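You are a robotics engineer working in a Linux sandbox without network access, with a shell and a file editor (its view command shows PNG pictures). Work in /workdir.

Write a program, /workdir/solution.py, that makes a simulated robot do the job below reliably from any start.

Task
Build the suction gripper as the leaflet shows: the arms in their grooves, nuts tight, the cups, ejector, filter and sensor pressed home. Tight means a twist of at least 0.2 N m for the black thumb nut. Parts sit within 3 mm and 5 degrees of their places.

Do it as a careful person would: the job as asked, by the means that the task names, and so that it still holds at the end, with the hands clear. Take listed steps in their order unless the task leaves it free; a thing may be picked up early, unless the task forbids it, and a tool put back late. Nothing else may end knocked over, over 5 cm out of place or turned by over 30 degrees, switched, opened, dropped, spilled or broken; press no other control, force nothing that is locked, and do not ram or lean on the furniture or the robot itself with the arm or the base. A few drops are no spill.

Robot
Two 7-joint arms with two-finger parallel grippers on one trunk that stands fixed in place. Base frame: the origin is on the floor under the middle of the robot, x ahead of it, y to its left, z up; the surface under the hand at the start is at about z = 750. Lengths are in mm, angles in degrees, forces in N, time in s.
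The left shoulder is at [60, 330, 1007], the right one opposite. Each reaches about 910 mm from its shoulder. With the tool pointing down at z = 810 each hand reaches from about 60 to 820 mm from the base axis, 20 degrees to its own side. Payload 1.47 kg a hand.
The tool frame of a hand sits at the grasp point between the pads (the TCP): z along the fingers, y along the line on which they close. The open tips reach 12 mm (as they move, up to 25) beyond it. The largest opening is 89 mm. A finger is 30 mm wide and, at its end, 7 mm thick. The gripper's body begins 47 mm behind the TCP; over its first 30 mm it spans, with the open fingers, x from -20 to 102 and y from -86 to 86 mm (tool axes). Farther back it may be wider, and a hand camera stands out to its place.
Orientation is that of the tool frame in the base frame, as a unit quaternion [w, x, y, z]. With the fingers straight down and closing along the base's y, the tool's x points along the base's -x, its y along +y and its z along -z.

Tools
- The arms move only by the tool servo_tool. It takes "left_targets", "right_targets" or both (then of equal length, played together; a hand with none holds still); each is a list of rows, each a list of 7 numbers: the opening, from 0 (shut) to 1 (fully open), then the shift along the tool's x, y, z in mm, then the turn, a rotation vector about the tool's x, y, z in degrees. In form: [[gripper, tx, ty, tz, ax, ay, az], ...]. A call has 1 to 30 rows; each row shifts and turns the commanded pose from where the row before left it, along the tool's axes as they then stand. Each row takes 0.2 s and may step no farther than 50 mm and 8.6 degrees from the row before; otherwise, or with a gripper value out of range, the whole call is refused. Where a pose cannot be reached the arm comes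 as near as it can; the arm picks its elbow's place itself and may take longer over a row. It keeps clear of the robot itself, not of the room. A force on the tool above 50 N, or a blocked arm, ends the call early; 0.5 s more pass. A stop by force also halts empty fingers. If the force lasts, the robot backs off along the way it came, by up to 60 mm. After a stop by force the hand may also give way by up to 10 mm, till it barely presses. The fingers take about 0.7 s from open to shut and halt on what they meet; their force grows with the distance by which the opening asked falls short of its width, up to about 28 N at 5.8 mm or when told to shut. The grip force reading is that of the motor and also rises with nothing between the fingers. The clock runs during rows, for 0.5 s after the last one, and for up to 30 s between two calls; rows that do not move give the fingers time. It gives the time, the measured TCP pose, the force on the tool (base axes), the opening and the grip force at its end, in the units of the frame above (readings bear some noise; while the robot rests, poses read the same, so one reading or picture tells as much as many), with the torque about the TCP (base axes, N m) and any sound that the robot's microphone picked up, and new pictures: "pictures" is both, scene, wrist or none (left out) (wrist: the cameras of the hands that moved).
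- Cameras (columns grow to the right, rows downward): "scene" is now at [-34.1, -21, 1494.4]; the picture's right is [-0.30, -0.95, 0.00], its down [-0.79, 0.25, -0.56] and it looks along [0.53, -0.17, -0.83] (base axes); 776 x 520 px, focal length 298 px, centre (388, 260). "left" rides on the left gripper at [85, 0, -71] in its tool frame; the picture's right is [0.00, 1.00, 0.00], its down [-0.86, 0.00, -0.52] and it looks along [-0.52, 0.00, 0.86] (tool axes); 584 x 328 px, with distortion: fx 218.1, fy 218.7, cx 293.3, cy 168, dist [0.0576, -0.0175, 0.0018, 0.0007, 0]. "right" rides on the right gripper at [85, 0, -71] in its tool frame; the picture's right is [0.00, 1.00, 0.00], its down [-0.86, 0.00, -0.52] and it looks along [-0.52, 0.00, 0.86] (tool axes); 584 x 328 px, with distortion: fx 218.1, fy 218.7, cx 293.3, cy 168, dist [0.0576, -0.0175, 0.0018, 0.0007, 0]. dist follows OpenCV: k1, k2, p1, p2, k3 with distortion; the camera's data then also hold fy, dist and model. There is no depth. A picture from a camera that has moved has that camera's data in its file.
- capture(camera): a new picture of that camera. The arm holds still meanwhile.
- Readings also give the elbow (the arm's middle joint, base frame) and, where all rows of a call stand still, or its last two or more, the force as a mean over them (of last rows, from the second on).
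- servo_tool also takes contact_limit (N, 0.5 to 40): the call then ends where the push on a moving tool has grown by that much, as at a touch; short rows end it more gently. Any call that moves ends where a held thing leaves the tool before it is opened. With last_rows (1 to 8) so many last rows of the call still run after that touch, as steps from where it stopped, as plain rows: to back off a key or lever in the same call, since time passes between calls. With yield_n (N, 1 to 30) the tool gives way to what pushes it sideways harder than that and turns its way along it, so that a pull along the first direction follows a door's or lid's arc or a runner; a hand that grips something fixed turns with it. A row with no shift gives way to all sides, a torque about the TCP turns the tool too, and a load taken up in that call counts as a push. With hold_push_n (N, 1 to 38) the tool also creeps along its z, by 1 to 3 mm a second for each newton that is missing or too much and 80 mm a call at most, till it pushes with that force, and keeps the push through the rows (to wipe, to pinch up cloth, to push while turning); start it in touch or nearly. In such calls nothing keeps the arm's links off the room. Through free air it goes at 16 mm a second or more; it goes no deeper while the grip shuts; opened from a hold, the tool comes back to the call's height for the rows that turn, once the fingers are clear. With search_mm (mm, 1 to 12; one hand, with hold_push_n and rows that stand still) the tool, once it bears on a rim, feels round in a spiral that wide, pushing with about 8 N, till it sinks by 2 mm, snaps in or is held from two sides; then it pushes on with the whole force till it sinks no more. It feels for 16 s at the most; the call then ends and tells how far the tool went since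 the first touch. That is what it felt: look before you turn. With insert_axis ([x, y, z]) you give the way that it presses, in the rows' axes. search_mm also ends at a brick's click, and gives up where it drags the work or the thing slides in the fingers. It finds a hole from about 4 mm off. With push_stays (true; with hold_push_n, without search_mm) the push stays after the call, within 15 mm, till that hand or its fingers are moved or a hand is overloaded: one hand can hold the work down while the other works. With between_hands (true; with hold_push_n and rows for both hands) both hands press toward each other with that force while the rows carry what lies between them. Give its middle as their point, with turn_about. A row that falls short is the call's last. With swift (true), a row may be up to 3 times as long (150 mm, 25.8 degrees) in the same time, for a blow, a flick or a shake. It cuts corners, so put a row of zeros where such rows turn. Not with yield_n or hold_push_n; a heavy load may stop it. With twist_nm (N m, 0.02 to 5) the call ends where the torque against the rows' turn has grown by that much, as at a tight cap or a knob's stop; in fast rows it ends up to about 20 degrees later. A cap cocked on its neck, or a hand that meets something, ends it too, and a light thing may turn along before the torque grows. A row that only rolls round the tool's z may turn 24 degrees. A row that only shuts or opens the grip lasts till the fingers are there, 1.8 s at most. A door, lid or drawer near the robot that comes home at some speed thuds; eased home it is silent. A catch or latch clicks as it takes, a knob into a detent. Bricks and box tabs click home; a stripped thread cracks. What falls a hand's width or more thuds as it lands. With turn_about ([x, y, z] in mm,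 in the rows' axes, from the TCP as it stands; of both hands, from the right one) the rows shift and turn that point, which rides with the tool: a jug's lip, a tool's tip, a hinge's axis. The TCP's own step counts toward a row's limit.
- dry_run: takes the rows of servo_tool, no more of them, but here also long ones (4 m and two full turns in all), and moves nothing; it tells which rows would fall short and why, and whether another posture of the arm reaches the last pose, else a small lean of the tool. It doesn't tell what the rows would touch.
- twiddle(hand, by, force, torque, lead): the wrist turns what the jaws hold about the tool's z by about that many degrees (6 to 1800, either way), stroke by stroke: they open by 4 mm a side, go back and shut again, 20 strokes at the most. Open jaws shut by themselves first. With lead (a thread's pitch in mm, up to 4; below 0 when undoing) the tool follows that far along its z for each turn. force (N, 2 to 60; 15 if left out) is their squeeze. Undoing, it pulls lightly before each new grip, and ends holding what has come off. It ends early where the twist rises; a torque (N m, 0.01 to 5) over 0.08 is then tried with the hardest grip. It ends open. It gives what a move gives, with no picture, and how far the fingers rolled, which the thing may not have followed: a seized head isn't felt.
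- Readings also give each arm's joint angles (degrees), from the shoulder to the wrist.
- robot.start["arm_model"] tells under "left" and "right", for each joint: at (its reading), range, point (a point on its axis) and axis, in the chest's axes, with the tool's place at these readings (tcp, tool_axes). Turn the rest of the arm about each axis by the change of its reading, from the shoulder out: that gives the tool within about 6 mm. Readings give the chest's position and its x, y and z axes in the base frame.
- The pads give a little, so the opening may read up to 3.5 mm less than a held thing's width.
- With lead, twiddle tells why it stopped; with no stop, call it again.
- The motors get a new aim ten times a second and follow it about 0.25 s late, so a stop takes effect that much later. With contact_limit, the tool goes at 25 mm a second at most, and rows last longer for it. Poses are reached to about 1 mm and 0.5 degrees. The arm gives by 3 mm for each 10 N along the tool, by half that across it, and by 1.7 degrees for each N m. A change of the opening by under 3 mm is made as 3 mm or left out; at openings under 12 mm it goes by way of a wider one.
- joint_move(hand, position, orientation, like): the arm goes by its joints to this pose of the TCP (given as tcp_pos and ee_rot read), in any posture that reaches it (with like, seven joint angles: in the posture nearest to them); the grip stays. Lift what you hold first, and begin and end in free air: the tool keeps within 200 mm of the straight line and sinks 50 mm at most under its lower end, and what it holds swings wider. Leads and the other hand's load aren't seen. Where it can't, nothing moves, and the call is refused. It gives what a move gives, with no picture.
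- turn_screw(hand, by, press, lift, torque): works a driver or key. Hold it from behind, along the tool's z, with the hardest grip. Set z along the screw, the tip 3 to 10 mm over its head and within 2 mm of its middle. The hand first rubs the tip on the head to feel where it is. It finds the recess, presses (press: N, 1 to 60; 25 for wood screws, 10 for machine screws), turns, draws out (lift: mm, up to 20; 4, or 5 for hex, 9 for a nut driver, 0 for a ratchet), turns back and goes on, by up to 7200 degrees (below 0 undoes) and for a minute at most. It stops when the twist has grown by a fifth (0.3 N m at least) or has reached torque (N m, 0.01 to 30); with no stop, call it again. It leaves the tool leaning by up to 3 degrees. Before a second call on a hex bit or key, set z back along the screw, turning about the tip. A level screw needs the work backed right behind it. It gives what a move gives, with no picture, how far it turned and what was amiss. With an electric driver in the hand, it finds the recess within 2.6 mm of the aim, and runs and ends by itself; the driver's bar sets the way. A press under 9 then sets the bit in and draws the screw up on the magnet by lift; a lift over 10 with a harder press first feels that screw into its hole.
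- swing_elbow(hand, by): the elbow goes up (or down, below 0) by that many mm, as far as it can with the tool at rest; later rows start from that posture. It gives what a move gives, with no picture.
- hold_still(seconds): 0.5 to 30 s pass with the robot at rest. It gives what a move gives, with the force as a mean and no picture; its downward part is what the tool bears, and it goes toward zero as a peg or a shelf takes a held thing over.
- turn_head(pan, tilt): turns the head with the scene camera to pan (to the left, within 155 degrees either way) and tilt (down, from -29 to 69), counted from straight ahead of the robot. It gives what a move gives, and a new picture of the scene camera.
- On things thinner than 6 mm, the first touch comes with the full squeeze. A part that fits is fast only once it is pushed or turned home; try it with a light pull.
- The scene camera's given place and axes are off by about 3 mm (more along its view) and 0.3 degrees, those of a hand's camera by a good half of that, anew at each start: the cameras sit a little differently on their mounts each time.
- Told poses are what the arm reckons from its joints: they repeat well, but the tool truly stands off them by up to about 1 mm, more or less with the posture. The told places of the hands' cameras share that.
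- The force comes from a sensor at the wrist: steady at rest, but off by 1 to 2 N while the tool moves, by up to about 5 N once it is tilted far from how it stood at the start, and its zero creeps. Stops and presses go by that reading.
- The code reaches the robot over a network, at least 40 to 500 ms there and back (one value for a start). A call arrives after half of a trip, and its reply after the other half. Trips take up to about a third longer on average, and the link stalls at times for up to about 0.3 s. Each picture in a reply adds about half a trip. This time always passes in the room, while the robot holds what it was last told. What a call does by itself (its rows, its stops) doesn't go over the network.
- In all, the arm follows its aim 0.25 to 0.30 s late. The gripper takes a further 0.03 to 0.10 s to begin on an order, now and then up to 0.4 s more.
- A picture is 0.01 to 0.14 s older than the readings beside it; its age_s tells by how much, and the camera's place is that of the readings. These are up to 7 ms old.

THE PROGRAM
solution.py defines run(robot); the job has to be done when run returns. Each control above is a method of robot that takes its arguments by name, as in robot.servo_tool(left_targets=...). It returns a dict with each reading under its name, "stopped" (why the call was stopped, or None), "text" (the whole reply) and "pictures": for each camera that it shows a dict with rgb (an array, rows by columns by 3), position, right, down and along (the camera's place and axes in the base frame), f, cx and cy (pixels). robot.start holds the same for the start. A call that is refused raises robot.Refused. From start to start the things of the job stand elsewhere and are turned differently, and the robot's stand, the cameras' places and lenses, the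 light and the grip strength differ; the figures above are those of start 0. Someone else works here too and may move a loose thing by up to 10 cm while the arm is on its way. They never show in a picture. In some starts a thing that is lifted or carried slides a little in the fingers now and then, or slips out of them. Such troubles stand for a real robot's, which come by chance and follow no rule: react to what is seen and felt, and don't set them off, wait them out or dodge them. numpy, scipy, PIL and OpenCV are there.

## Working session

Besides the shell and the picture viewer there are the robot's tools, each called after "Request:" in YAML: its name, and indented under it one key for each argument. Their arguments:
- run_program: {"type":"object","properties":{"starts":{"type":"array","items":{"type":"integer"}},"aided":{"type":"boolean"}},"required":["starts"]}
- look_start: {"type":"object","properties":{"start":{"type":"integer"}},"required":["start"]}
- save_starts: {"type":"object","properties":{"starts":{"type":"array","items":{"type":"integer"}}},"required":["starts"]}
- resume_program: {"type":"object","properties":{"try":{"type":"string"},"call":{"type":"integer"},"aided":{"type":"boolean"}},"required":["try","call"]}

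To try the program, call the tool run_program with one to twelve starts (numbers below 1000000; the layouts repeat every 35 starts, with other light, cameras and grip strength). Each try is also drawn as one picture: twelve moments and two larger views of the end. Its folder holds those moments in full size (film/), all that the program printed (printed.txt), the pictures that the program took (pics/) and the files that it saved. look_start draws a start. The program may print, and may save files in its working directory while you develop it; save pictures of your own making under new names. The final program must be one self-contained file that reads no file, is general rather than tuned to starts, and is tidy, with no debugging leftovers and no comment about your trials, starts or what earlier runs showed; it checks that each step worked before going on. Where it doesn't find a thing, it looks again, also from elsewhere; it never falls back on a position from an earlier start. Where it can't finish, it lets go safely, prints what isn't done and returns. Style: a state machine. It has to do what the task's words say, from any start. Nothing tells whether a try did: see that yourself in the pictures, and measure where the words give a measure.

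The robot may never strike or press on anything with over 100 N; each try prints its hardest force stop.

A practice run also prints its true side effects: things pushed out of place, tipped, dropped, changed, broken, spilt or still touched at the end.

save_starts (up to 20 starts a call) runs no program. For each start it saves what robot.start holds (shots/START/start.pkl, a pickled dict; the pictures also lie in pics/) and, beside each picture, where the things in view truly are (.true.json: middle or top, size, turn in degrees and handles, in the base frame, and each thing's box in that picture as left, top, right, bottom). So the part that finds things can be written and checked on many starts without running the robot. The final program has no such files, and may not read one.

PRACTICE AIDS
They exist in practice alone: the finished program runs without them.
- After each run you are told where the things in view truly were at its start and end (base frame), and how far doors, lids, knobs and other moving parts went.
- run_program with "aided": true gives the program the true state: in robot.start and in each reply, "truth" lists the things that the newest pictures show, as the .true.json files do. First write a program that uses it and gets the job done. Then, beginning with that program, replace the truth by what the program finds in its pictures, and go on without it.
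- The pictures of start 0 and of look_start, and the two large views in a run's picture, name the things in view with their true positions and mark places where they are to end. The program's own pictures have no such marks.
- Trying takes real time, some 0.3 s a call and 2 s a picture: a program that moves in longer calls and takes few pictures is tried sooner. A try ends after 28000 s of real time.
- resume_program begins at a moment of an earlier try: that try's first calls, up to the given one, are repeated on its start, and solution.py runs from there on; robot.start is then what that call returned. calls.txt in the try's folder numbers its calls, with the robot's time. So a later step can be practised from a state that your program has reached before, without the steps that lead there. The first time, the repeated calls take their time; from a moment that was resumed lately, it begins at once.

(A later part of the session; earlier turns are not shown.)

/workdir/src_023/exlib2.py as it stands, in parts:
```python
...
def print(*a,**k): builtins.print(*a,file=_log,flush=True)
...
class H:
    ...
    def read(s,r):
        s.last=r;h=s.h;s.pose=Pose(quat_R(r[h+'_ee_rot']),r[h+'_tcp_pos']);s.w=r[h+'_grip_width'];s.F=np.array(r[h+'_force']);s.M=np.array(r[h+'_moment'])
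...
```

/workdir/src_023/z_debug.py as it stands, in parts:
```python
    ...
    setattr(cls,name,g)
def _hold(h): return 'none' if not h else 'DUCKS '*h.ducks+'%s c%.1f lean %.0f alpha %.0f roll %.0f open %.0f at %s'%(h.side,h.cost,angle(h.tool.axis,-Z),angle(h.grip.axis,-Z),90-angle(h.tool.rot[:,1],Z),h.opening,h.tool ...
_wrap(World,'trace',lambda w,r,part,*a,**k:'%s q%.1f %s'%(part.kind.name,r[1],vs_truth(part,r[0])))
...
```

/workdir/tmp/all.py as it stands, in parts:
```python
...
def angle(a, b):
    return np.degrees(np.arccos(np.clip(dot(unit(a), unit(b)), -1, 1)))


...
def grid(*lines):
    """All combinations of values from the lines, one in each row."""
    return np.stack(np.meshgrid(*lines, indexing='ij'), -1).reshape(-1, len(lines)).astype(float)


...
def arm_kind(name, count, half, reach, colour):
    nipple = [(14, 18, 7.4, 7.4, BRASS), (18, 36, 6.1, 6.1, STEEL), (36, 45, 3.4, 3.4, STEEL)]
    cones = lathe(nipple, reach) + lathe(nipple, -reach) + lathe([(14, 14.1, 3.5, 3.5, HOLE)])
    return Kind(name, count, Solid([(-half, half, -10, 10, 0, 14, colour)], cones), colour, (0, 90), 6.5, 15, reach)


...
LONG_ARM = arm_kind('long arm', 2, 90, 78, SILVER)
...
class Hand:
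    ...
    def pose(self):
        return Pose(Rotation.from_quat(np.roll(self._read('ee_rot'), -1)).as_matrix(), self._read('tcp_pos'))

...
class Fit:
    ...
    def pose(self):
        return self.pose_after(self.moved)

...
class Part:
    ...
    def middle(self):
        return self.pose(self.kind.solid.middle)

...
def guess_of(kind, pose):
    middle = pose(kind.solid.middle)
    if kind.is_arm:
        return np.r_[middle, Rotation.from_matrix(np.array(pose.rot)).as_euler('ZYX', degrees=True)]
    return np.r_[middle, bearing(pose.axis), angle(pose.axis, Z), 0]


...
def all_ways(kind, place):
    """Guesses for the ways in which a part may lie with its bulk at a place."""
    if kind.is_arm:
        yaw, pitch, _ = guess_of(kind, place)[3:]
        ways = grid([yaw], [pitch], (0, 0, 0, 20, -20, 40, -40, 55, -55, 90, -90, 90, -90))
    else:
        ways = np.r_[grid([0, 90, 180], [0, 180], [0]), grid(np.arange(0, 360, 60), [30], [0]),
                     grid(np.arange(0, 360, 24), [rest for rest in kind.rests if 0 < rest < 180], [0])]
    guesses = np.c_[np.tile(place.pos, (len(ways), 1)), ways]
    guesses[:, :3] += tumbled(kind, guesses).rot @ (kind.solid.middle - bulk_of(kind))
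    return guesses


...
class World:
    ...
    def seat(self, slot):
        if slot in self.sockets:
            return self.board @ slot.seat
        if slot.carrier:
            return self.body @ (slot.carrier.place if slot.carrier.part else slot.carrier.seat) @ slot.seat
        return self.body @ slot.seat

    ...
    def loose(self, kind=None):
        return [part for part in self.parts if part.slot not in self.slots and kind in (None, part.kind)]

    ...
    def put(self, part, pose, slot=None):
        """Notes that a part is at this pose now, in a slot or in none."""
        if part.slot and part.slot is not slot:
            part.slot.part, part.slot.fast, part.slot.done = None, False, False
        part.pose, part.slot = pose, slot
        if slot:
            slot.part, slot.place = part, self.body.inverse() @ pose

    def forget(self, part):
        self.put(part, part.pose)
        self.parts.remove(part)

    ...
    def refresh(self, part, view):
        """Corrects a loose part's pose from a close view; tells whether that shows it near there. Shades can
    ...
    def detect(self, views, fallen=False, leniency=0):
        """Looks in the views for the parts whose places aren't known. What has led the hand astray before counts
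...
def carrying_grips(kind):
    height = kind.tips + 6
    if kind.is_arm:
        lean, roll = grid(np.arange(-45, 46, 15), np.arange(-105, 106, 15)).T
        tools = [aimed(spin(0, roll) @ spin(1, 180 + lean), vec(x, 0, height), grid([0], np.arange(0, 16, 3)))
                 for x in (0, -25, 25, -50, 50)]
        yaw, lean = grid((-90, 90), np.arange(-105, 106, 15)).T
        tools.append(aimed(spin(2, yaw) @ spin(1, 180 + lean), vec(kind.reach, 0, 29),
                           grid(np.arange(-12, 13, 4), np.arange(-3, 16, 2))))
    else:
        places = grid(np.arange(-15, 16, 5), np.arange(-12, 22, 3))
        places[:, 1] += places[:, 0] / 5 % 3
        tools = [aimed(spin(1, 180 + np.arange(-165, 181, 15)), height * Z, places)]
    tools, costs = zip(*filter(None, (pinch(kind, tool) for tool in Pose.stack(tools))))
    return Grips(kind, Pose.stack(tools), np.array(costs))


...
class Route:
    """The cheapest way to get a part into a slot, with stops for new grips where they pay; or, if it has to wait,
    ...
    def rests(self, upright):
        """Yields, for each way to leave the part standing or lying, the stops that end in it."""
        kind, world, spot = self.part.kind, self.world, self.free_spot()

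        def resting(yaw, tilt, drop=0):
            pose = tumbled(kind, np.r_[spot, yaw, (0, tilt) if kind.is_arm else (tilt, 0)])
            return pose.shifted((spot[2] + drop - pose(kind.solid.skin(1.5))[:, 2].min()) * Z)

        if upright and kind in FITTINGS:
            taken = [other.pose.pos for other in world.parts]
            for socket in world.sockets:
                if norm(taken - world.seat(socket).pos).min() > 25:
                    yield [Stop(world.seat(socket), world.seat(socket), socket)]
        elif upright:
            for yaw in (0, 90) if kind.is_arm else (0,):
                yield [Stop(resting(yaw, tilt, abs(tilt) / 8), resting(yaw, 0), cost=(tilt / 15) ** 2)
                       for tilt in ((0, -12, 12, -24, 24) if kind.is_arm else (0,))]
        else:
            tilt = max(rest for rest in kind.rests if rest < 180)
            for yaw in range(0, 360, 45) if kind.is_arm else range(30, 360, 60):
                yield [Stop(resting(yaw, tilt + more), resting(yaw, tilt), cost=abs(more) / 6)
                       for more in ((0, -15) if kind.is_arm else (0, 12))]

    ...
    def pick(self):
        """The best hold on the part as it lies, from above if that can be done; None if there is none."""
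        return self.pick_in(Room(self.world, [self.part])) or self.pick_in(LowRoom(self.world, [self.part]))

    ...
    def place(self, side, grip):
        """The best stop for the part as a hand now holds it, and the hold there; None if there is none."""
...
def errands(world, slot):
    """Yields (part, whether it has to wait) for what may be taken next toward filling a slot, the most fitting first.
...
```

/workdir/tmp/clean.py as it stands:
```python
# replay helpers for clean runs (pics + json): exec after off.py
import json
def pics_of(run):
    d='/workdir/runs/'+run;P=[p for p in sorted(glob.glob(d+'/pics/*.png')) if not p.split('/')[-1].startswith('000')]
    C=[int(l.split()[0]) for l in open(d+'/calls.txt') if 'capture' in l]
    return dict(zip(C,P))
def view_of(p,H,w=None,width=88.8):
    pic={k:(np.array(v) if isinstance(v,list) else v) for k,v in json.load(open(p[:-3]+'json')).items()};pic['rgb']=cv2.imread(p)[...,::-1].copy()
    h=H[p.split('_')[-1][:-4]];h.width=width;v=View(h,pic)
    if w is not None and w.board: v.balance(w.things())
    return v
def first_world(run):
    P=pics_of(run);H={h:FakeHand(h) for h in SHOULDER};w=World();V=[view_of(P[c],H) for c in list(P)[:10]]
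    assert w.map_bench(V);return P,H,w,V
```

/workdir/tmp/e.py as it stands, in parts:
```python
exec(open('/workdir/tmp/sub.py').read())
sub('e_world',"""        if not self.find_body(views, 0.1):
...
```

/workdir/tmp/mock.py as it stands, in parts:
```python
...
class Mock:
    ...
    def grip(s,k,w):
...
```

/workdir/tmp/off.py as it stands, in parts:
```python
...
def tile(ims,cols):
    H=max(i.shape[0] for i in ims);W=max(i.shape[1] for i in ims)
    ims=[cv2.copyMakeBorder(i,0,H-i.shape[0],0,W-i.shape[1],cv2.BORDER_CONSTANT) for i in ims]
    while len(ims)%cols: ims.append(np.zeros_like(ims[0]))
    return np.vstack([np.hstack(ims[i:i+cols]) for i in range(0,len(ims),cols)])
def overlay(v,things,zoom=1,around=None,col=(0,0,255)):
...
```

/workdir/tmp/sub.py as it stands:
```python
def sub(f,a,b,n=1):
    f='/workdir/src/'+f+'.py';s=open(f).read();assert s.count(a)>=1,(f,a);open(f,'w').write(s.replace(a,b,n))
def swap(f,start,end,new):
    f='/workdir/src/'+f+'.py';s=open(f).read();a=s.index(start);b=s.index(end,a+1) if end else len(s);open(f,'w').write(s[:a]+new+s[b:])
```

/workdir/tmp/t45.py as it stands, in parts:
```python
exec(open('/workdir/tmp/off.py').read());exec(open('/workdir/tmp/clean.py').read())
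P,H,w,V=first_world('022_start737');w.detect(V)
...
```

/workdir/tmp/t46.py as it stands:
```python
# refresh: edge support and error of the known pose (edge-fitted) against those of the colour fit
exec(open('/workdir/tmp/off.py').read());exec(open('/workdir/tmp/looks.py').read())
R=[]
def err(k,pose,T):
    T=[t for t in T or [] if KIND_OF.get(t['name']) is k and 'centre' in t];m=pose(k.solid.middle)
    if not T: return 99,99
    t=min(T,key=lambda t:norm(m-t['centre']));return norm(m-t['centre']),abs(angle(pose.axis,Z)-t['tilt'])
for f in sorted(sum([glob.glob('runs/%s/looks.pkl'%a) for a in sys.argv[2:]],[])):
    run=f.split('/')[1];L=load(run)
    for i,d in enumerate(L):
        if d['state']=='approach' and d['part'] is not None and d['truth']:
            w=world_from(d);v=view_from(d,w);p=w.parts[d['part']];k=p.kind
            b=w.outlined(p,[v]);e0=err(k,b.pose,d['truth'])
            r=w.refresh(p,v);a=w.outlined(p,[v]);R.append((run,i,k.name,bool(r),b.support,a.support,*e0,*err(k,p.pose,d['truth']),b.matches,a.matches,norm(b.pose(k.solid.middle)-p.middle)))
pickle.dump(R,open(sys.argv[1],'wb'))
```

View /workdir/tmp/o.png

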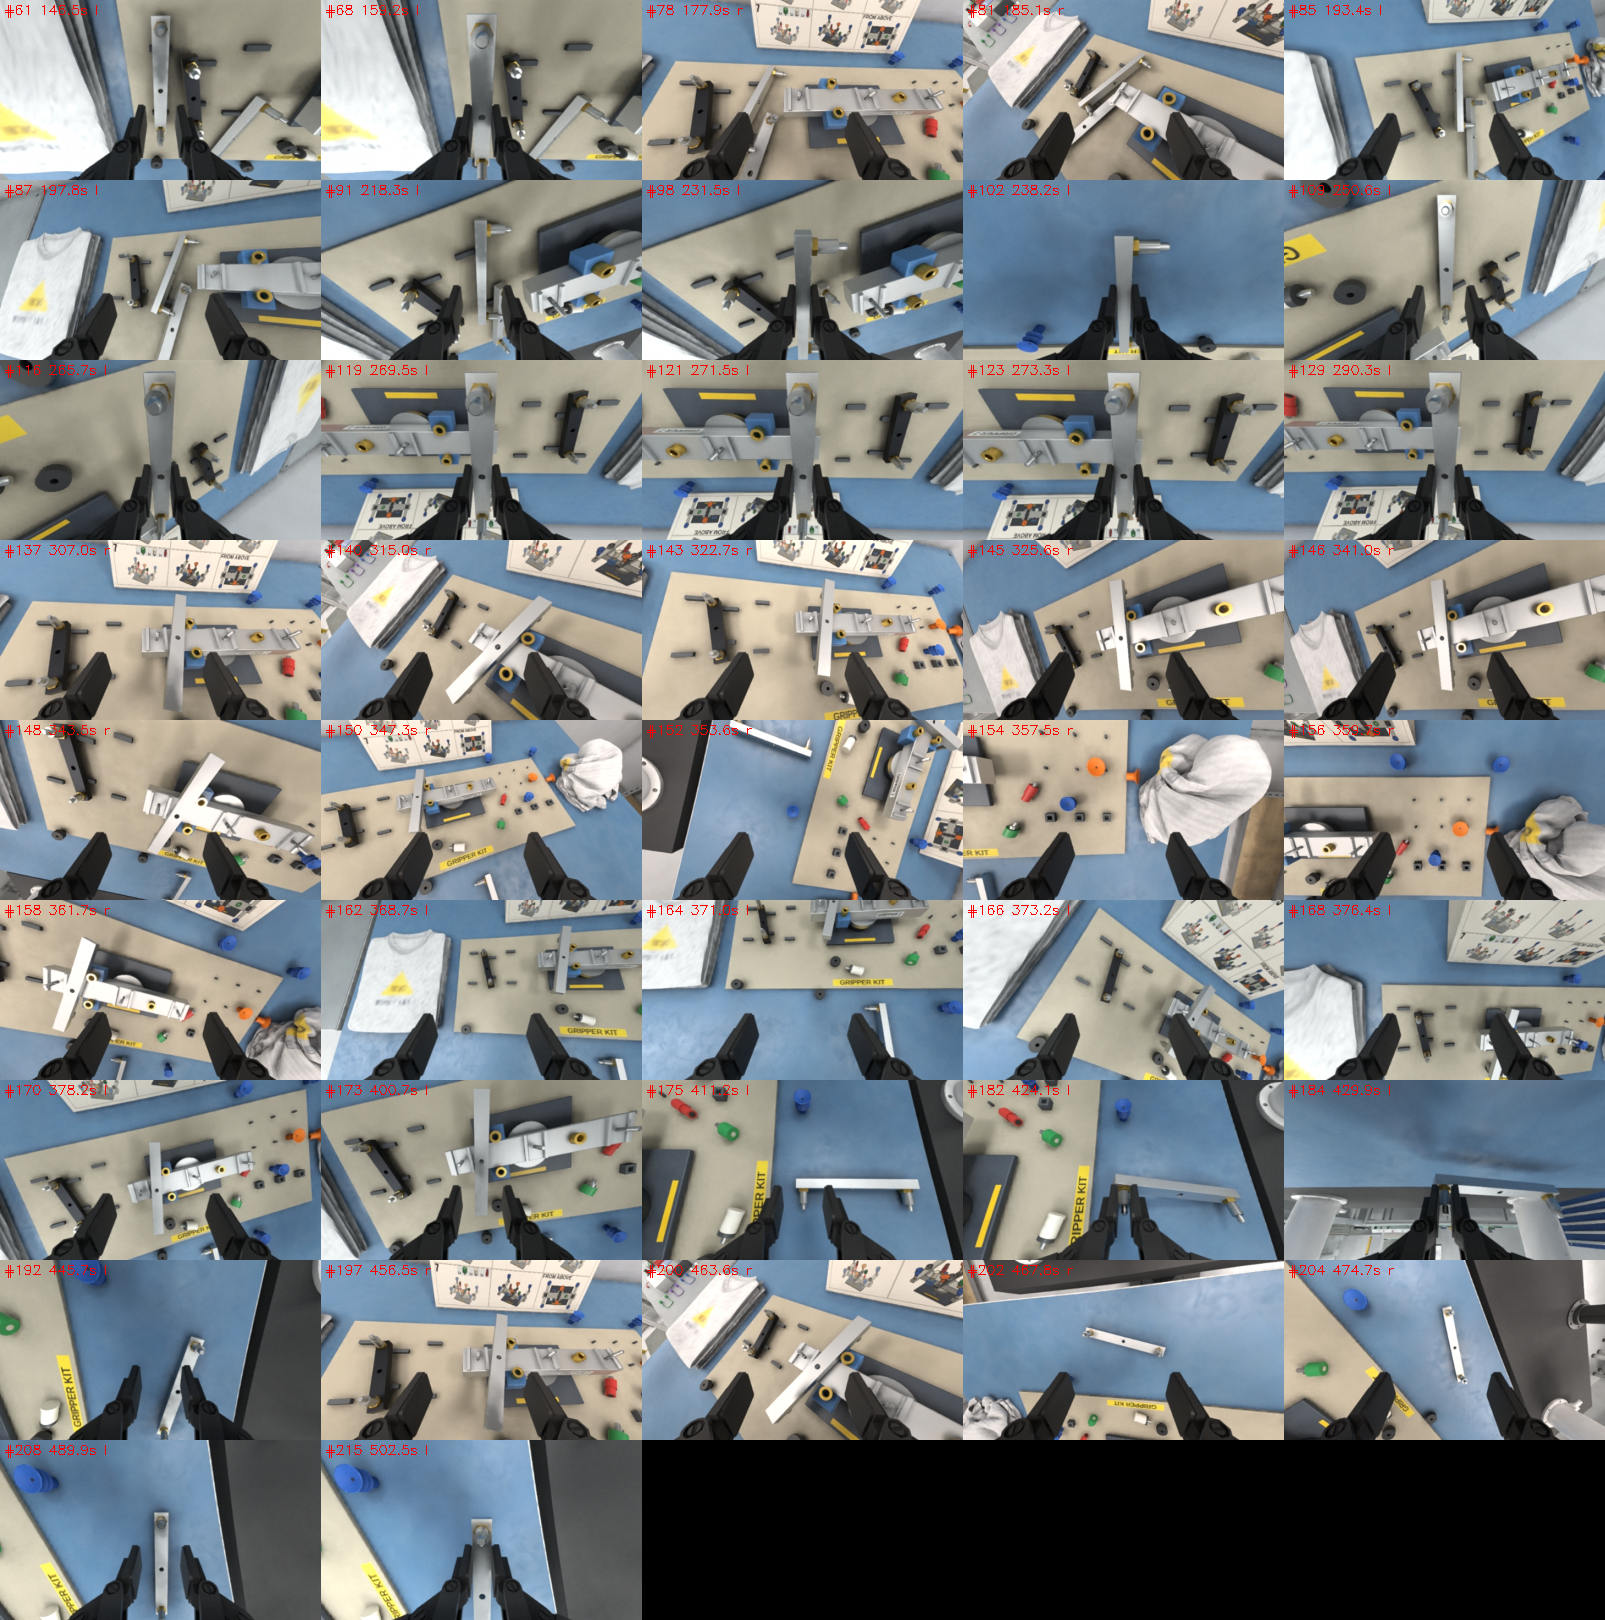

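```bash
cd /workdir; cat > tmp/t48.py <<'E'
exec(open('/workdir/tmp/off.py').read());exec(open('/workdir/tmp/clean.py').read())
P,H,w,V=first_world('023_start1019');w.detect(V)
for p in w.loose(LONG_ARM): w.forget(p)
def hold(h): return 'none' if not h else 'DUCKS '*h.ducks+'%s c%.1f lean %.0f alpha %.0f roll %.0f open %.0f at %s'%(h.side,h.cost,angle(h.tool.axis,-Z),angle(h.grip.axis,-Z),90-angle(h.tool.rot[:,1],Z),h.opening,h.tool.pos)
ims=[]
for name,cs in ('near',(143,145)),('tour',(146,148,150,152,154,156,158,162,164,166,168,170)[2:]),('near2',(197,200)):
    for p in w.loose(LONG_ARM): w.forget(p)
    views=[view_of(P[c],H,w) for c in cs];t=time.time();w.detect(views,True)
    print(name,'%.0fs'%(time.time()-t),[guess_of(LONG_ARM,p.pose).round() for p in w.loose(LONG_ARM)])
    if name=='tour': keep=list(w.loose(LONG_ARM))
for p in w.loose(LONG_ARM): w.forget(p)
w.parts+=keep;f=max(keep,key=lambda p:p.middle[2])
v=view_of(P[173],H,w,42);ims.append(overlay(v,[f.thing],1));print(w.refresh(f,v),guess_of(LONG_ARM,f.pose));ims.append(overlay(v,[f.thing],1));cv2.imwrite('tmp/o.png',tile(ims,2))
def plan():
    for part,waits in itertools.islice(errands(w,next(s for s in w.slots if not s.part)),3):
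        t=time.time();r=Route(w,part,waits,None);h=r.pick();print(part.kind.name,part.middle,waits,r.stages,r.leads_on,hold(h),'%.0fs'%(time.time()-t))
        if h and r.leads_on:
            s=r.place(h.side,h.grip);print('   ->',s and (s[0].slot and s[0].slot.name,angle(s[0].pose.axis,Z).round(),s[0].pose.pos,s[0].rest.pos,hold(s[1])))
plan()
other=next(p for p in keep if p is not f);w.put(other,w.seat(w.slots[0]),w.slots[0]);print('with the left arm on');plan()
E
python tmp/t48.py; python - <<'E'
exec(open('/workdir/tmp/sub.py').read())
sub('b_models',"colour, (0, 90), 6.5, 15, reach)","colour, (0, 90, 180), 6.5, 15, reach)")
sub('e_world',"(0, 0, 0, 20, -20, 40, -40, 55, -55, 90, -90, 90, -90))","(0, 0, 0, 20, -20, 40, -40, 55, -55, 90, -90, 90, -90, 135, -135, 180))")
sub('f_plan',"lean, roll = grid(np.arange(-45, 46, 15), np.arange(-105, 106, 15)).T","lean, roll = grid(np.arange(-45, 46, 15), np.arange(-165, 181, 15)).T")
sub('f_plan',"for more in ((0, -15) if kind.is_arm else (0, 12))]","for more in ((0, -15, 58) if kind.is_arm else (0, 12))]")
E
echo AFTER; python tmp/t48.py
```

```text
near 16s []
tour 23s [array([ 321., -139.,  768.,   -0.,   -0.,  -67.]), array([635., -39., 848., 169.,   0.,   0.])]
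near2 13s [array([637., -39., 847., 168.,  -0.,  -0.])]
True [ 637.46  -37.07  821.1   -11.74   -0.88 -176.07]
blue cup [750.17 -77.54 773.93] True 2 True right c20.9 lean 30 alpha 30 roll 0 open 52 at [750.88 -96.35 799.55] 2s
   -> (None, np.float64(0.0), array([ 400.  , -300.  ,  750.43]), array([ 400.  , -300.  ,  750.43]), 'right c13.9 lean 30 alpha 30 roll 0 open 52 at [ 418.83 -300.    792.04]')
long arm [637.46 -37.07 821.1 ] True 0 False none 0s
long arm [637.46 -37.07 821.1 ] False 0 False none 0s
with the left arm on
blue cup [750.17 -77.54 773.93] True 2 True right c20.9 lean 30 alpha 30 roll 0 open 52 at [750.88 -96.35 799.55] 2s
   -> (None, np.float64(0.0), array([ 400.  , -300.  ,  750.43]), array([ 400.  , -300.  ,  750.43]), 'right c13.9 lean 30 alpha 30 roll 0 open 52 at [ 418.83 -300.    792.04]')
long arm [637.46 -37.07 821.1 ] True 0 False none 0s
long arm [637.46 -37.07 821.1 ] False 0 False none 0s
AFTER
near 14s [array([637., -37., 819., 168.,   0., 176.])]
tour 19s [array([ 320., -139.,  768.,   -0.,    0.,  -67.]), array([ 636.,  -39.,  817.,  168.,    0., -180.])]
near2 13s [array([637., -39., 817., 168.,   0., 180.])]
True [ 636.6   -39.25  817.11  168.29    0.08 -178.18]
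blue cup [750.17 -77.54 773.93] True 2 True right c18.9 lean 15 alpha 15 roll 0 open 52 at [751.51 -77.84 810.43] 1s
   -> (None, np.float64(0.0), array([ 400.  , -300.  ,  750.43]), array([ 400.  , -300.  ,  750.43]), 'right c13.5 lean 15 alpha 15 roll 0 open 52 at [ 398.62 -300.    802.93]')
long arm [636.6  -39.25 817.11] True 3 True left c64.6 lean 32 alpha 150 roll 32 open 42 at [589.23 -21.26 844.63] 7s
   -> (None, np.float64(148.0), array([ 331.57, -338.43,  790.39]), array([ 324.09, -345.91,  760.43]), 'left c54.7 lean 2 alpha 150 roll -2 open 42 at [ 298.49 -300.8   798.68]')
long arm [636.6  -39.25 817.11] False 3 True right c60.7 lean 22 alpha 159 roll -17 open 42 at [583.66 -23.91 845.  ] 7s
   -> (None, np.float64(148.0), array([311.57, 118.43, 790.39]), array([304.09, 125.91, 760.43]), 'right c51.6 lean 23 alpha 159 roll 17 open 42 at [350.33 157.34 796.93]')
with the left arm on
blue cup [750.17 -77.54 773.93] True 2 True right c20.9 lean 30 alpha 30 roll 0 open 52 at [750.88 -96.35 799.55] 1s
   -> (None, np.float64(0.0), array([ 400.  , -300.  ,  750.43]), array([ 400.  , -300.  ,  750.43]), 'right c13.9 lean 30 alpha 30 roll 0 open 52 at [ 418.83 -300.    792.04]')
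long arm [636.6  -39.25 817.11] True 0 False none 0s
long arm [636.6  -39.25 817.11] False 0 False none 0s
```

```bash
cd /workdir; (python tmp/t21.py '020_start*' > tmp/t21a.txt 2>&1; python tmp/t46.py tmp/r46a.pkl '020_start*' '018_start*[02468]') > tmp/bg1.txt 2>&1 &
cd /workdir; grep capture runs/023_start1024/calls.txt | awk '{printf "%s:%d ",$1,$2}' | cut -c700-; echo; grep capture runs/023_start1033/calls.txt | awk '{printf "%s:%d ",$1,$2}' | cut -c1-900
```

```text
1 400:1063 402:1065 404:1068 406:1069 408:1070 418:1085 422:1090 426:1094 430:1100 434:1106 436:1109 439:1113 446:1124 449:1127 451:1128 453:1130 462:1142 466:1147 469:1152 473:1157 480:1168 483:1171 485:1173 487:1174 495:1187 499:1192 503:1196 507:1203 514:1215 518:1221 520:1223 522:1224 532:1239 536:1244 539:1251 562:1340 569:1351 573:1356 583:1376 590:1387 594:1396 596:1398 598:1399 612:1423 616:1428 622:1446 629:1457 633:1463 635:1465 637:1466 652:1489 656:1497 660:1513 667:1524 670:1529 678:1545 685:1556 689:1563 691:1565 693:1566 712:1591 719:1602 722:1606 724:1608 726:1609 728:1610 742:1632 746:1637 749:1641 752:1645 755:1650 759:1657 

3:9 5:11 8:15 10:17 12:19 15:25 17:31 19:33 21:36 23:39 26:72 33:85 37:92 44:108 51:120 54:123 63:146 70:158 74:163 83:181 90:194 93:197 95:199 97:200 104:215 107:219 111:226 118:238 120:241 122:243 124:245 130:257 134:261 139:270 146:283 149:287 151:288 153:290 155:291 161:303 165:307 169:313 176:325 178:327 180:329 182:330 192:345 196:350 199:356 201:357 210:524 213:527 218:537 221:542 223:545 227:553 234:564 237:568 239:570 241:572 252:589 256:594 259:598 261:599 270:766 273:769 277:776 284:788 287:791 289:793 291:794 306:813 308:816 310:818 312:819 337:865 340:869 343:876 345:882 348:889 355:901 359:906 361:907 363:909 373:923 376:926 380:933 382:934 391:1102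 395:1106 399:1112 406:1124 409:1128 411:1129 413:1131 422:1146 426:1151 430:1156 435:1166 442:1177 444:1179 446:1181 448:1182 457:1197 459:1198 463:1204 466:1207 470:1216 477:1228 480:1232 482:1235 484:1236 492:1250 496:1255 499
```

```bash
cd /workdir; ps aux | grep python | head; ls -lt tmp | head -20; cat tmp/t21a.txt | tail -40
```

```text
agent    14474  0.0  0.0   4320  2656 ?        S    08:31   0:00 grep python
total 42836
-rw-r--r-- 1 agent agent   129797 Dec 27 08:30 all.py
-rw-r--r-- 1 agent agent        0 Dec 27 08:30 bg1.txt
-rw-r--r-- 1 agent agent        0 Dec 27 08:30 t21a.txt
-rw-r--r-- 1 agent agent   552824 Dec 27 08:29 o.png
-rw-r--r-- 1 agent agent     1643 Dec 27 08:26 t48.py
-rw-r--r-- 1 agent agent   129772 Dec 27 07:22 solution_023.py
-rw-r--r-- 1 agent agent    71441 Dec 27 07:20 r46b.pkl
-rw-r--r-- 1 agent agent    69585 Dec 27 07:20 r46a.pkl
-rw-r--r-- 1 agent agent  1095517 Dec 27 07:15 o1.png
-rw-r--r-- 1 agent agent      387 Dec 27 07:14 t47.py
-rw-r--r-- 1 agent agent     1026 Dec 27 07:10 t46.py
-rw-r--r-- 1 agent agent     1222 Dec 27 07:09 t45.py
-rw-r--r-- 1 agent agent      795 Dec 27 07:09 clean.py
-rw-r--r-- 1 agent agent      756 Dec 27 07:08 seq.py
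-rw-r--r-- 1 agent agent      593 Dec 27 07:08 ends.py
-rw-r--r-- 1 agent agent   129280 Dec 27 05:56 solution_022.py
-rw-r--r-- 1 agent agent      549 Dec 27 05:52 a0.txt
-rw-r--r-- 1 agent agent      463 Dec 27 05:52 a1.txt
-rw-r--r-- 1 agent agent      577 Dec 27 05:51 t44.py
```

```bash
cd /workdir; diff -r src tmp/src_023 2>/dev/null || diff -r src src_023; wc -l src/*.py
```

```text
diff -r src/b_models.py src_023/b_models.py
73c73
<     return Kind(name, count, Solid([(-half, half, -10, 10, 0, 14, colour)], cones), colour, (0, 90, 180), 6.5, 15, reach)
---
>     return Kind(name, count, Solid([(-half, half, -10, 10, 0, 14, colour)], cones), colour, (0, 90), 6.5, 15, reach)
diff -r src/e_world.py src_023/e_world.py
208c208
<         ways = grid([yaw], [pitch], (0, 0, 0, 20, -20, 40, -40, 55, -55, 90, -90, 90, -90, 135, -135, 180))
---
>         ways = grid([yaw], [pitch], (0, 0, 0, 20, -20, 40, -40, 55, -55, 90, -90, 90, -90))
diff -r src/f_plan.py src_023/f_plan.py
221c221
<         lean, roll = grid(np.arange(-45, 46, 15), np.arange(-165, 181, 15)).T
---
>         lean, roll = grid(np.arange(-45, 46, 15), np.arange(-105, 106, 15)).T
325c325
<                        for more in ((0, -15, 58) if kind.is_arm else (0, 12))]
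---
>                        for more in ((0, -15) if kind.is_arm else (0, 12))]
   263 src/a_geom.py
   130 src/b_models.py
   205 src/c_hands.py
   318 src/d_vision.py
   595 src/e_world.py
   101 src/exlib.py
    42 src/exlib2.py
   492 src/f_plan.py
   560 src/g_job.py
    36 src/vis.py
    81 src/z_debug.py
    57 src/z_exp.py
  2880 total
```

```bash
cd /workdir; cat runs/023_start1024/printed.txt; sed -n 530,570p runs/023_start1024/calls.txt | cut -c1-260
```

```text
The left arm is in place.
The right arm is in place.
The middle arm is in place.
The left nut is in place.
The right nut is in place.
The middle nut is in place.
The far cup of the left arm is in place.
The near cup of the left arm is in place.
The far cup of the right arm is in place.
The blue cup is not where it was.
The near cup of the right arm is in place.
The far cup of the middle arm is in place.
The near cup of the middle arm is in place.
the right arm was stopped on its way: None.
the right arm was stopped on its way: None.
the right arm was stopped on its way: None.
the right arm was stopped on its way: None.
the right arm was stopped on its way: None.
The ejector is in place.
The filter is in place.
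The sensor is in place.
The gripper is built.
530 1238.0 s servo_tool
531 1239.2 s servo_tool
532 1239.2 s capture
533 1240.6 s servo_tool
534 1242.4 s servo_tool
535 1244.8 s servo_tool
536 1244.9 s capture
537 1250.2 s joint_move
538 1251.4 s servo_tool
539 1251.4 s capture
540 1260.9 s joint_move
541 1264.9 s joint_move
542 1266.0 s joint_move
543 1267.6 s servo_tool
544 1269.7 s servo_tool
545 1281.4 s joint_move
546 1282.5 s joint_move
547 1284.0 s servo_tool
548 1286.4 s servo_tool
549 1293.9 s joint_move
550 1295.5 s servo_tool
551 1297.8 s servo_tool
552 1305.9 s joint_move
553 1310.4 s joint_move
554 1312.2 s servo_tool
555 1314.6 s servo_tool
556 1323.0 s joint_move
557 1324.9 s servo_tool
558 1327.3 s servo_tool
559 1336.5 s joint_move
560 1338.5 s joint_move
561 1340.6 s servo_tool
562 1340.7 s capture
563 1342.2 s servo_tool
564 1344.6 s servo_tool
565 1346.6 s servo_tool
566 1347.7 s servo_tool
567 1349.3 s servo_tool
568 1351.7 s servo_tool
569 1351.8 s capture
570 1353.6 s joint_move
```

```bash
cd /workdir; cat src/c_hands.py
```

```text
# ---------------------------------------------------------------- the robot

SHOULDER = {'left': vec(60, 330, 1007), 'right': vec(60, -330, 1007)}
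JOINT_SIGNS = {'left': vec(-1, 1, -1, 1, -1, 1, -1), 'right': np.ones(7)}
JOINT_LOW, JOINT_HIGH = vec(-175, -116, -175, -3, -175, -95, -175), vec(175, 118, 175, 181, 175, 178, 175)
UPPER_ARM, FOREARM, WRIST = vec(52.5, 0, 293), vec(-77.5, 0, 342.5), vec(-76, 0, 246.8)
FLANGE = spin(2, 180)
DOWN = spin(1, 180)
ARM_STYLES = ((0, 1), (25, 1), (-25, 1), (50, 1), (-50, 1), (0, -1), (30, -1), (-30, -1))


def forward(side, joints):
    """The tool's pose, the elbow and the wrist at these joint angles."""
    q = np.moveaxis(joints * JOINT_SIGNS[side], -1, 0)
    upper = spin(2, q[0]) @ spin(1, q[1]) @ spin(2, q[2])
    fore = upper @ spin(1, q[3])
    hand = fore @ spin(2, q[4]) @ spin(1, q[5])
    elbow = SHOULDER[side] + upper @ UPPER_ARM
    wrist = elbow + fore @ FOREARM
    return Pose(hand @ spin(2, q[6]) @ FLANGE, wrist + hand @ WRIST), elbow, wrist


def posture(side, tool, style):
    """Joint angles for the tool's poses with the elbow's swing and the wrist's side of style, and how
    awkward they are: inf where the arm can't take them with room to spare."""
    swing, flip = np.radians(style[0]), style[1]
    upper_length, fore_length = norm(UPPER_ARM), norm(FOREARM)
    offset = np.degrees(np.arctan2(UPPER_ARM[0], UPPER_ARM[2]) - np.arctan2(FOREARM[0], FOREARM[2]))
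    z = tool.axis
    centre = tool.pos - WRIST[2] * z - SHOULDER[side]
    along = unit(centre) - 0.3 * Z
    for _ in range(12):
        y = flip * unit(np.cross(along, z))
        wrist = centre - WRIST[0] * np.cross(y, z)
        span, out = norm(wrist), unit(wrist)
        cosine = (span ** 2 - upper_length ** 2 - fore_length ** 2) / (2 * upper_length * fore_length)
        bend = np.degrees(np.arccos(np.clip(cosine, -1, 1))) + offset
        chord = UPPER_ARM + spin(1, bend) @ FOREARM
        level = unit(np.cross(Z, out))
        hinge = np.cos(swing) * level + np.sin(swing) * np.cross(out, level)
        upper = np.stack([np.cross(hinge, out), hinge, out], -1) @ spin(1, -bearing(chord[..., (2, 0)]))
        fore = upper @ spin(1, bend)
        along = fore[..., 2]
    hand = np.stack([np.cross(y, z), y, z], -1)
    m, n = transposed(fore) @ hand, transposed(hand) @ tool.rot @ FLANGE
    sign = np.where(dot(upper[..., :2, 2], out[..., :2]) >= 0, 1.0, -1.0)
    joints = JOINT_SIGNS[side] * np.degrees(np.stack([
        np.arctan2(sign * upper[..., 1, 2], sign * upper[..., 0, 2]),
        sign * np.arccos(np.clip(upper[..., 2, 2], -1, 1)),
        np.arctan2(sign * upper[..., 2, 1], -sign * upper[..., 2, 0]), np.radians(bend),
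        np.arctan2(-m[..., 0, 1], m[..., 1, 1]), np.arctan2(-m[..., 2, 0], m[..., 2, 2]),
        np.arctan2(n[..., 1, 0], n[..., 0, 0])], -1))
    slack = upper_length + fore_length - span
    room = np.minimum(joints - JOINT_LOW, JOINT_HIGH - joints).min(-1)
    cost = (abs(style[0]) / 12 + 4 * (flip < 0) + np.maximum(25 - slack, 0) ** 2 / 60
            + np.maximum(35 - room, 0) / 5 + np.maximum(15 - abs(joints[..., 5]), 0) / 5 + abs(joints[..., 6]) / 120)
    ahead, aside, _ = np.moveaxis((wrist + SHOULDER[side]) * np.sign(SHOULDER[side]), -1, 0)
    off_trunk = ahead > 150 + 0.3 * np.maximum(130 - aside, 0)
    reached = (slack > 3) & (room > 10) & off_trunk & (norm(forward(side, joints)[0].pos - tool.pos) < 1)
    return joints, np.where(reached, cost, np.inf)


def best_posture(side, tools, rise=0.0):
    """For an array of poses: the least awkward joint angles from which the tool can also rise, and their cost."""
    joints, costs = np.zeros((len(tools), 7)), np.full(len(tools), np.inf)
    near = norm(tools.pos - WRIST[2] * tools.axis - SHOULDER[side]) < norm(UPPER_ARM) + norm(FOREARM) - WRIST[0]
    for style in ARM_STYLES:
        todo = np.flatnonzero(near & (costs > 2 + abs(style[0]) / 12 + 4 * (style[1] < 0)))
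        if len(todo):
            found, cost = posture(side, tools[todo], style)
            if rise:
                raised, cost_raised = posture(side, tools[todo].shifted(rise * Z), style)
                cost = np.where(abs(raised - found).max(-1) < 40, np.maximum(cost, cost_raised), np.inf)
            better = cost < costs[todo]
            joints[todo[better]], costs[todo[better]] = found[better], cost[better]
    return joints, costs


def postures_near(side, tools, like):
    """For each of the poses that the arm can reach, the joint angles nearest to like."""
    found, costs = map(np.array, zip(*[posture(side, tools, style) for style in ARM_STYLES]))
    changes = abs(found - like).max(-1) + costs
    return found[changes.argmin(0), np.arange(len(tools))][np.isfinite(changes.min(0))]


class Mishap(Exception):
    """A step went otherwise than planned."""


class NoWay(Mishap):
    """A move could not be made, and nothing has moved."""


class Link:
    """The connection to the robot, with its newest readings and the number of snaps that have been heard."""

    def __init__(self, robot):
        self.robot, self.reply, self.snaps = robot, robot.start, 0

    def call(self, name, **arguments):
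        try:
            reply = getattr(self.robot, name)(**arguments)
        except self.robot.Refused as refusal:
            raise NoWay(f'{name} was refused: {refusal}') from refusal
        if 'left_tcp_pos' in reply:
            self.reply = reply
        self.snaps += 'snap' in reply['text']
        return reply


class Hand:
    """One arm with its gripper. Rows go from the commanded pose, which is tracked in aim."""

    def __init__(self, link, side):
        self.link, self.side = link, side
        self.aim, self.opening = self.pose, FULL_OPENING
        self.camera, self.tint = CAMERA_MOUNT, np.zeros(3)

    def _read(self, name):
        return np.array(self.link.reply[f'{self.side}_{name}'], float)

    @property
    def pose(self):
        return Pose(Rotation.from_quat(np.roll(self._read('ee_rot'), -1)).as_matrix(), self._read('tcp_pos'))

    @property
    def joints(self):
        return self._read('joint angles')

    @property
    def width(self):
        return float(self._read('grip_width'))

    @property
    def force(self):
        return self._read('force')

    @property
    def compliance(self):
        """How far the tool gives way to a force, in mm for each N."""
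        joints, axis = self.joints, self.pose.axis
        here, nudged = (forward(self.side, angles)[0].pos for angles in (joints, joints + 0.1 * np.eye(7)))
        lever = (nudged - here) / np.radians(0.1)
        return 0.85e-6 * lever.T @ lever + 0.15 * (np.eye(3) + np.outer(axis, axis))

    def rows_to(self, goal, stride):
        shift, twist = goal.pos - self.aim.pos, turn_of(self.aim.rot.T @ goal.rot)
        count = int(max(1, np.ceil(norm(shift) / stride), np.ceil(norm(twist) / 6)))
        frames = self.aim.rot @ turn(np.arange(count)[:, None] * twist / count)
        return [[self.opening / FULL_OPENING, *(shift @ frame / count).tolist(), *(twist / count).tolist()]
                for frame in frames]

    def servo(self, rows, **options):
        return self.link.call('servo_tool', **{f'{self.side}_targets': rows}, **options)

    def move(self, goal, opening=None, stride=30.0, **options):
        """Goes straight toward goal and gives the reply of the last call, which may tell of a stop."""
        if opening is not None:
            self.opening = float(np.clip(opening, 0, FULL_OPENING))
        start, rows = self.aim, self.rows_to(goal, stride)
        for first in range(0, len(rows), 30):
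            reply = self.servo(rows[first:first + 30], **options)
            if reply['stopped'] and "on the row's line" in reply['text']:
                way = unit(goal.pos - start.pos)
                self.aim = Pose(goal.rot, start.pos + way * dot(self.pose.pos - start.pos, way))
                return reply
            if reply['stopped'] or 'out of reach' in reply['text']:
                self.aim = self.pose
                return reply
        self.aim = goal
        return reply

    def go(self, goal, opening=None, stride=30.0, **options):
        """Goes straight to goal through free air."""
        for _ in range(2):
            reply = self.move(goal, opening, stride, **options)
            if reply['stopped']:
                raise Mishap(f'the {self.side} hand was stopped: {reply["stopped"]}')
            if norm(self.pose.pos - goal.pos) < 2.2 and norm(turn_of(self.pose.rot.T @ goal.rot)) < 1.5:
                return
            self.aim = self.pose
        raise Mishap(f'the {self.side} hand fell short of its aim')

    def set_opening(self, opening):
        if opening != self.opening:
            self.move(self.aim, opening)

    def swing(self, joints, halvings=2):
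        """Goes straight to these joint angles, in shorter moves if a long one is refused."""
        goal = forward(self.side, joints)[0]
        quaternion = np.roll(Rotation.from_matrix(np.array(goal.rot)).as_quat(), 1)
        try:
            reply = self.link.call('joint_move', hand=self.side, position=goal.pos.tolist(),
                                   orientation=quaternion.tolist(), like=joints.tolist())
        except NoWay:
            if not halvings:
                raise
            self.swing((self.joints + joints) / 2, halvings - 1)
            return self.swing(joints, halvings - 1)
        if reply['stopped'] or norm(self.pose.pos - goal.pos) > 8:
            self.aim = self.pose
            raise Mishap(f'the {self.side} arm was stopped on its way: {reply["stopped"]}')
        self.aim = goal
```

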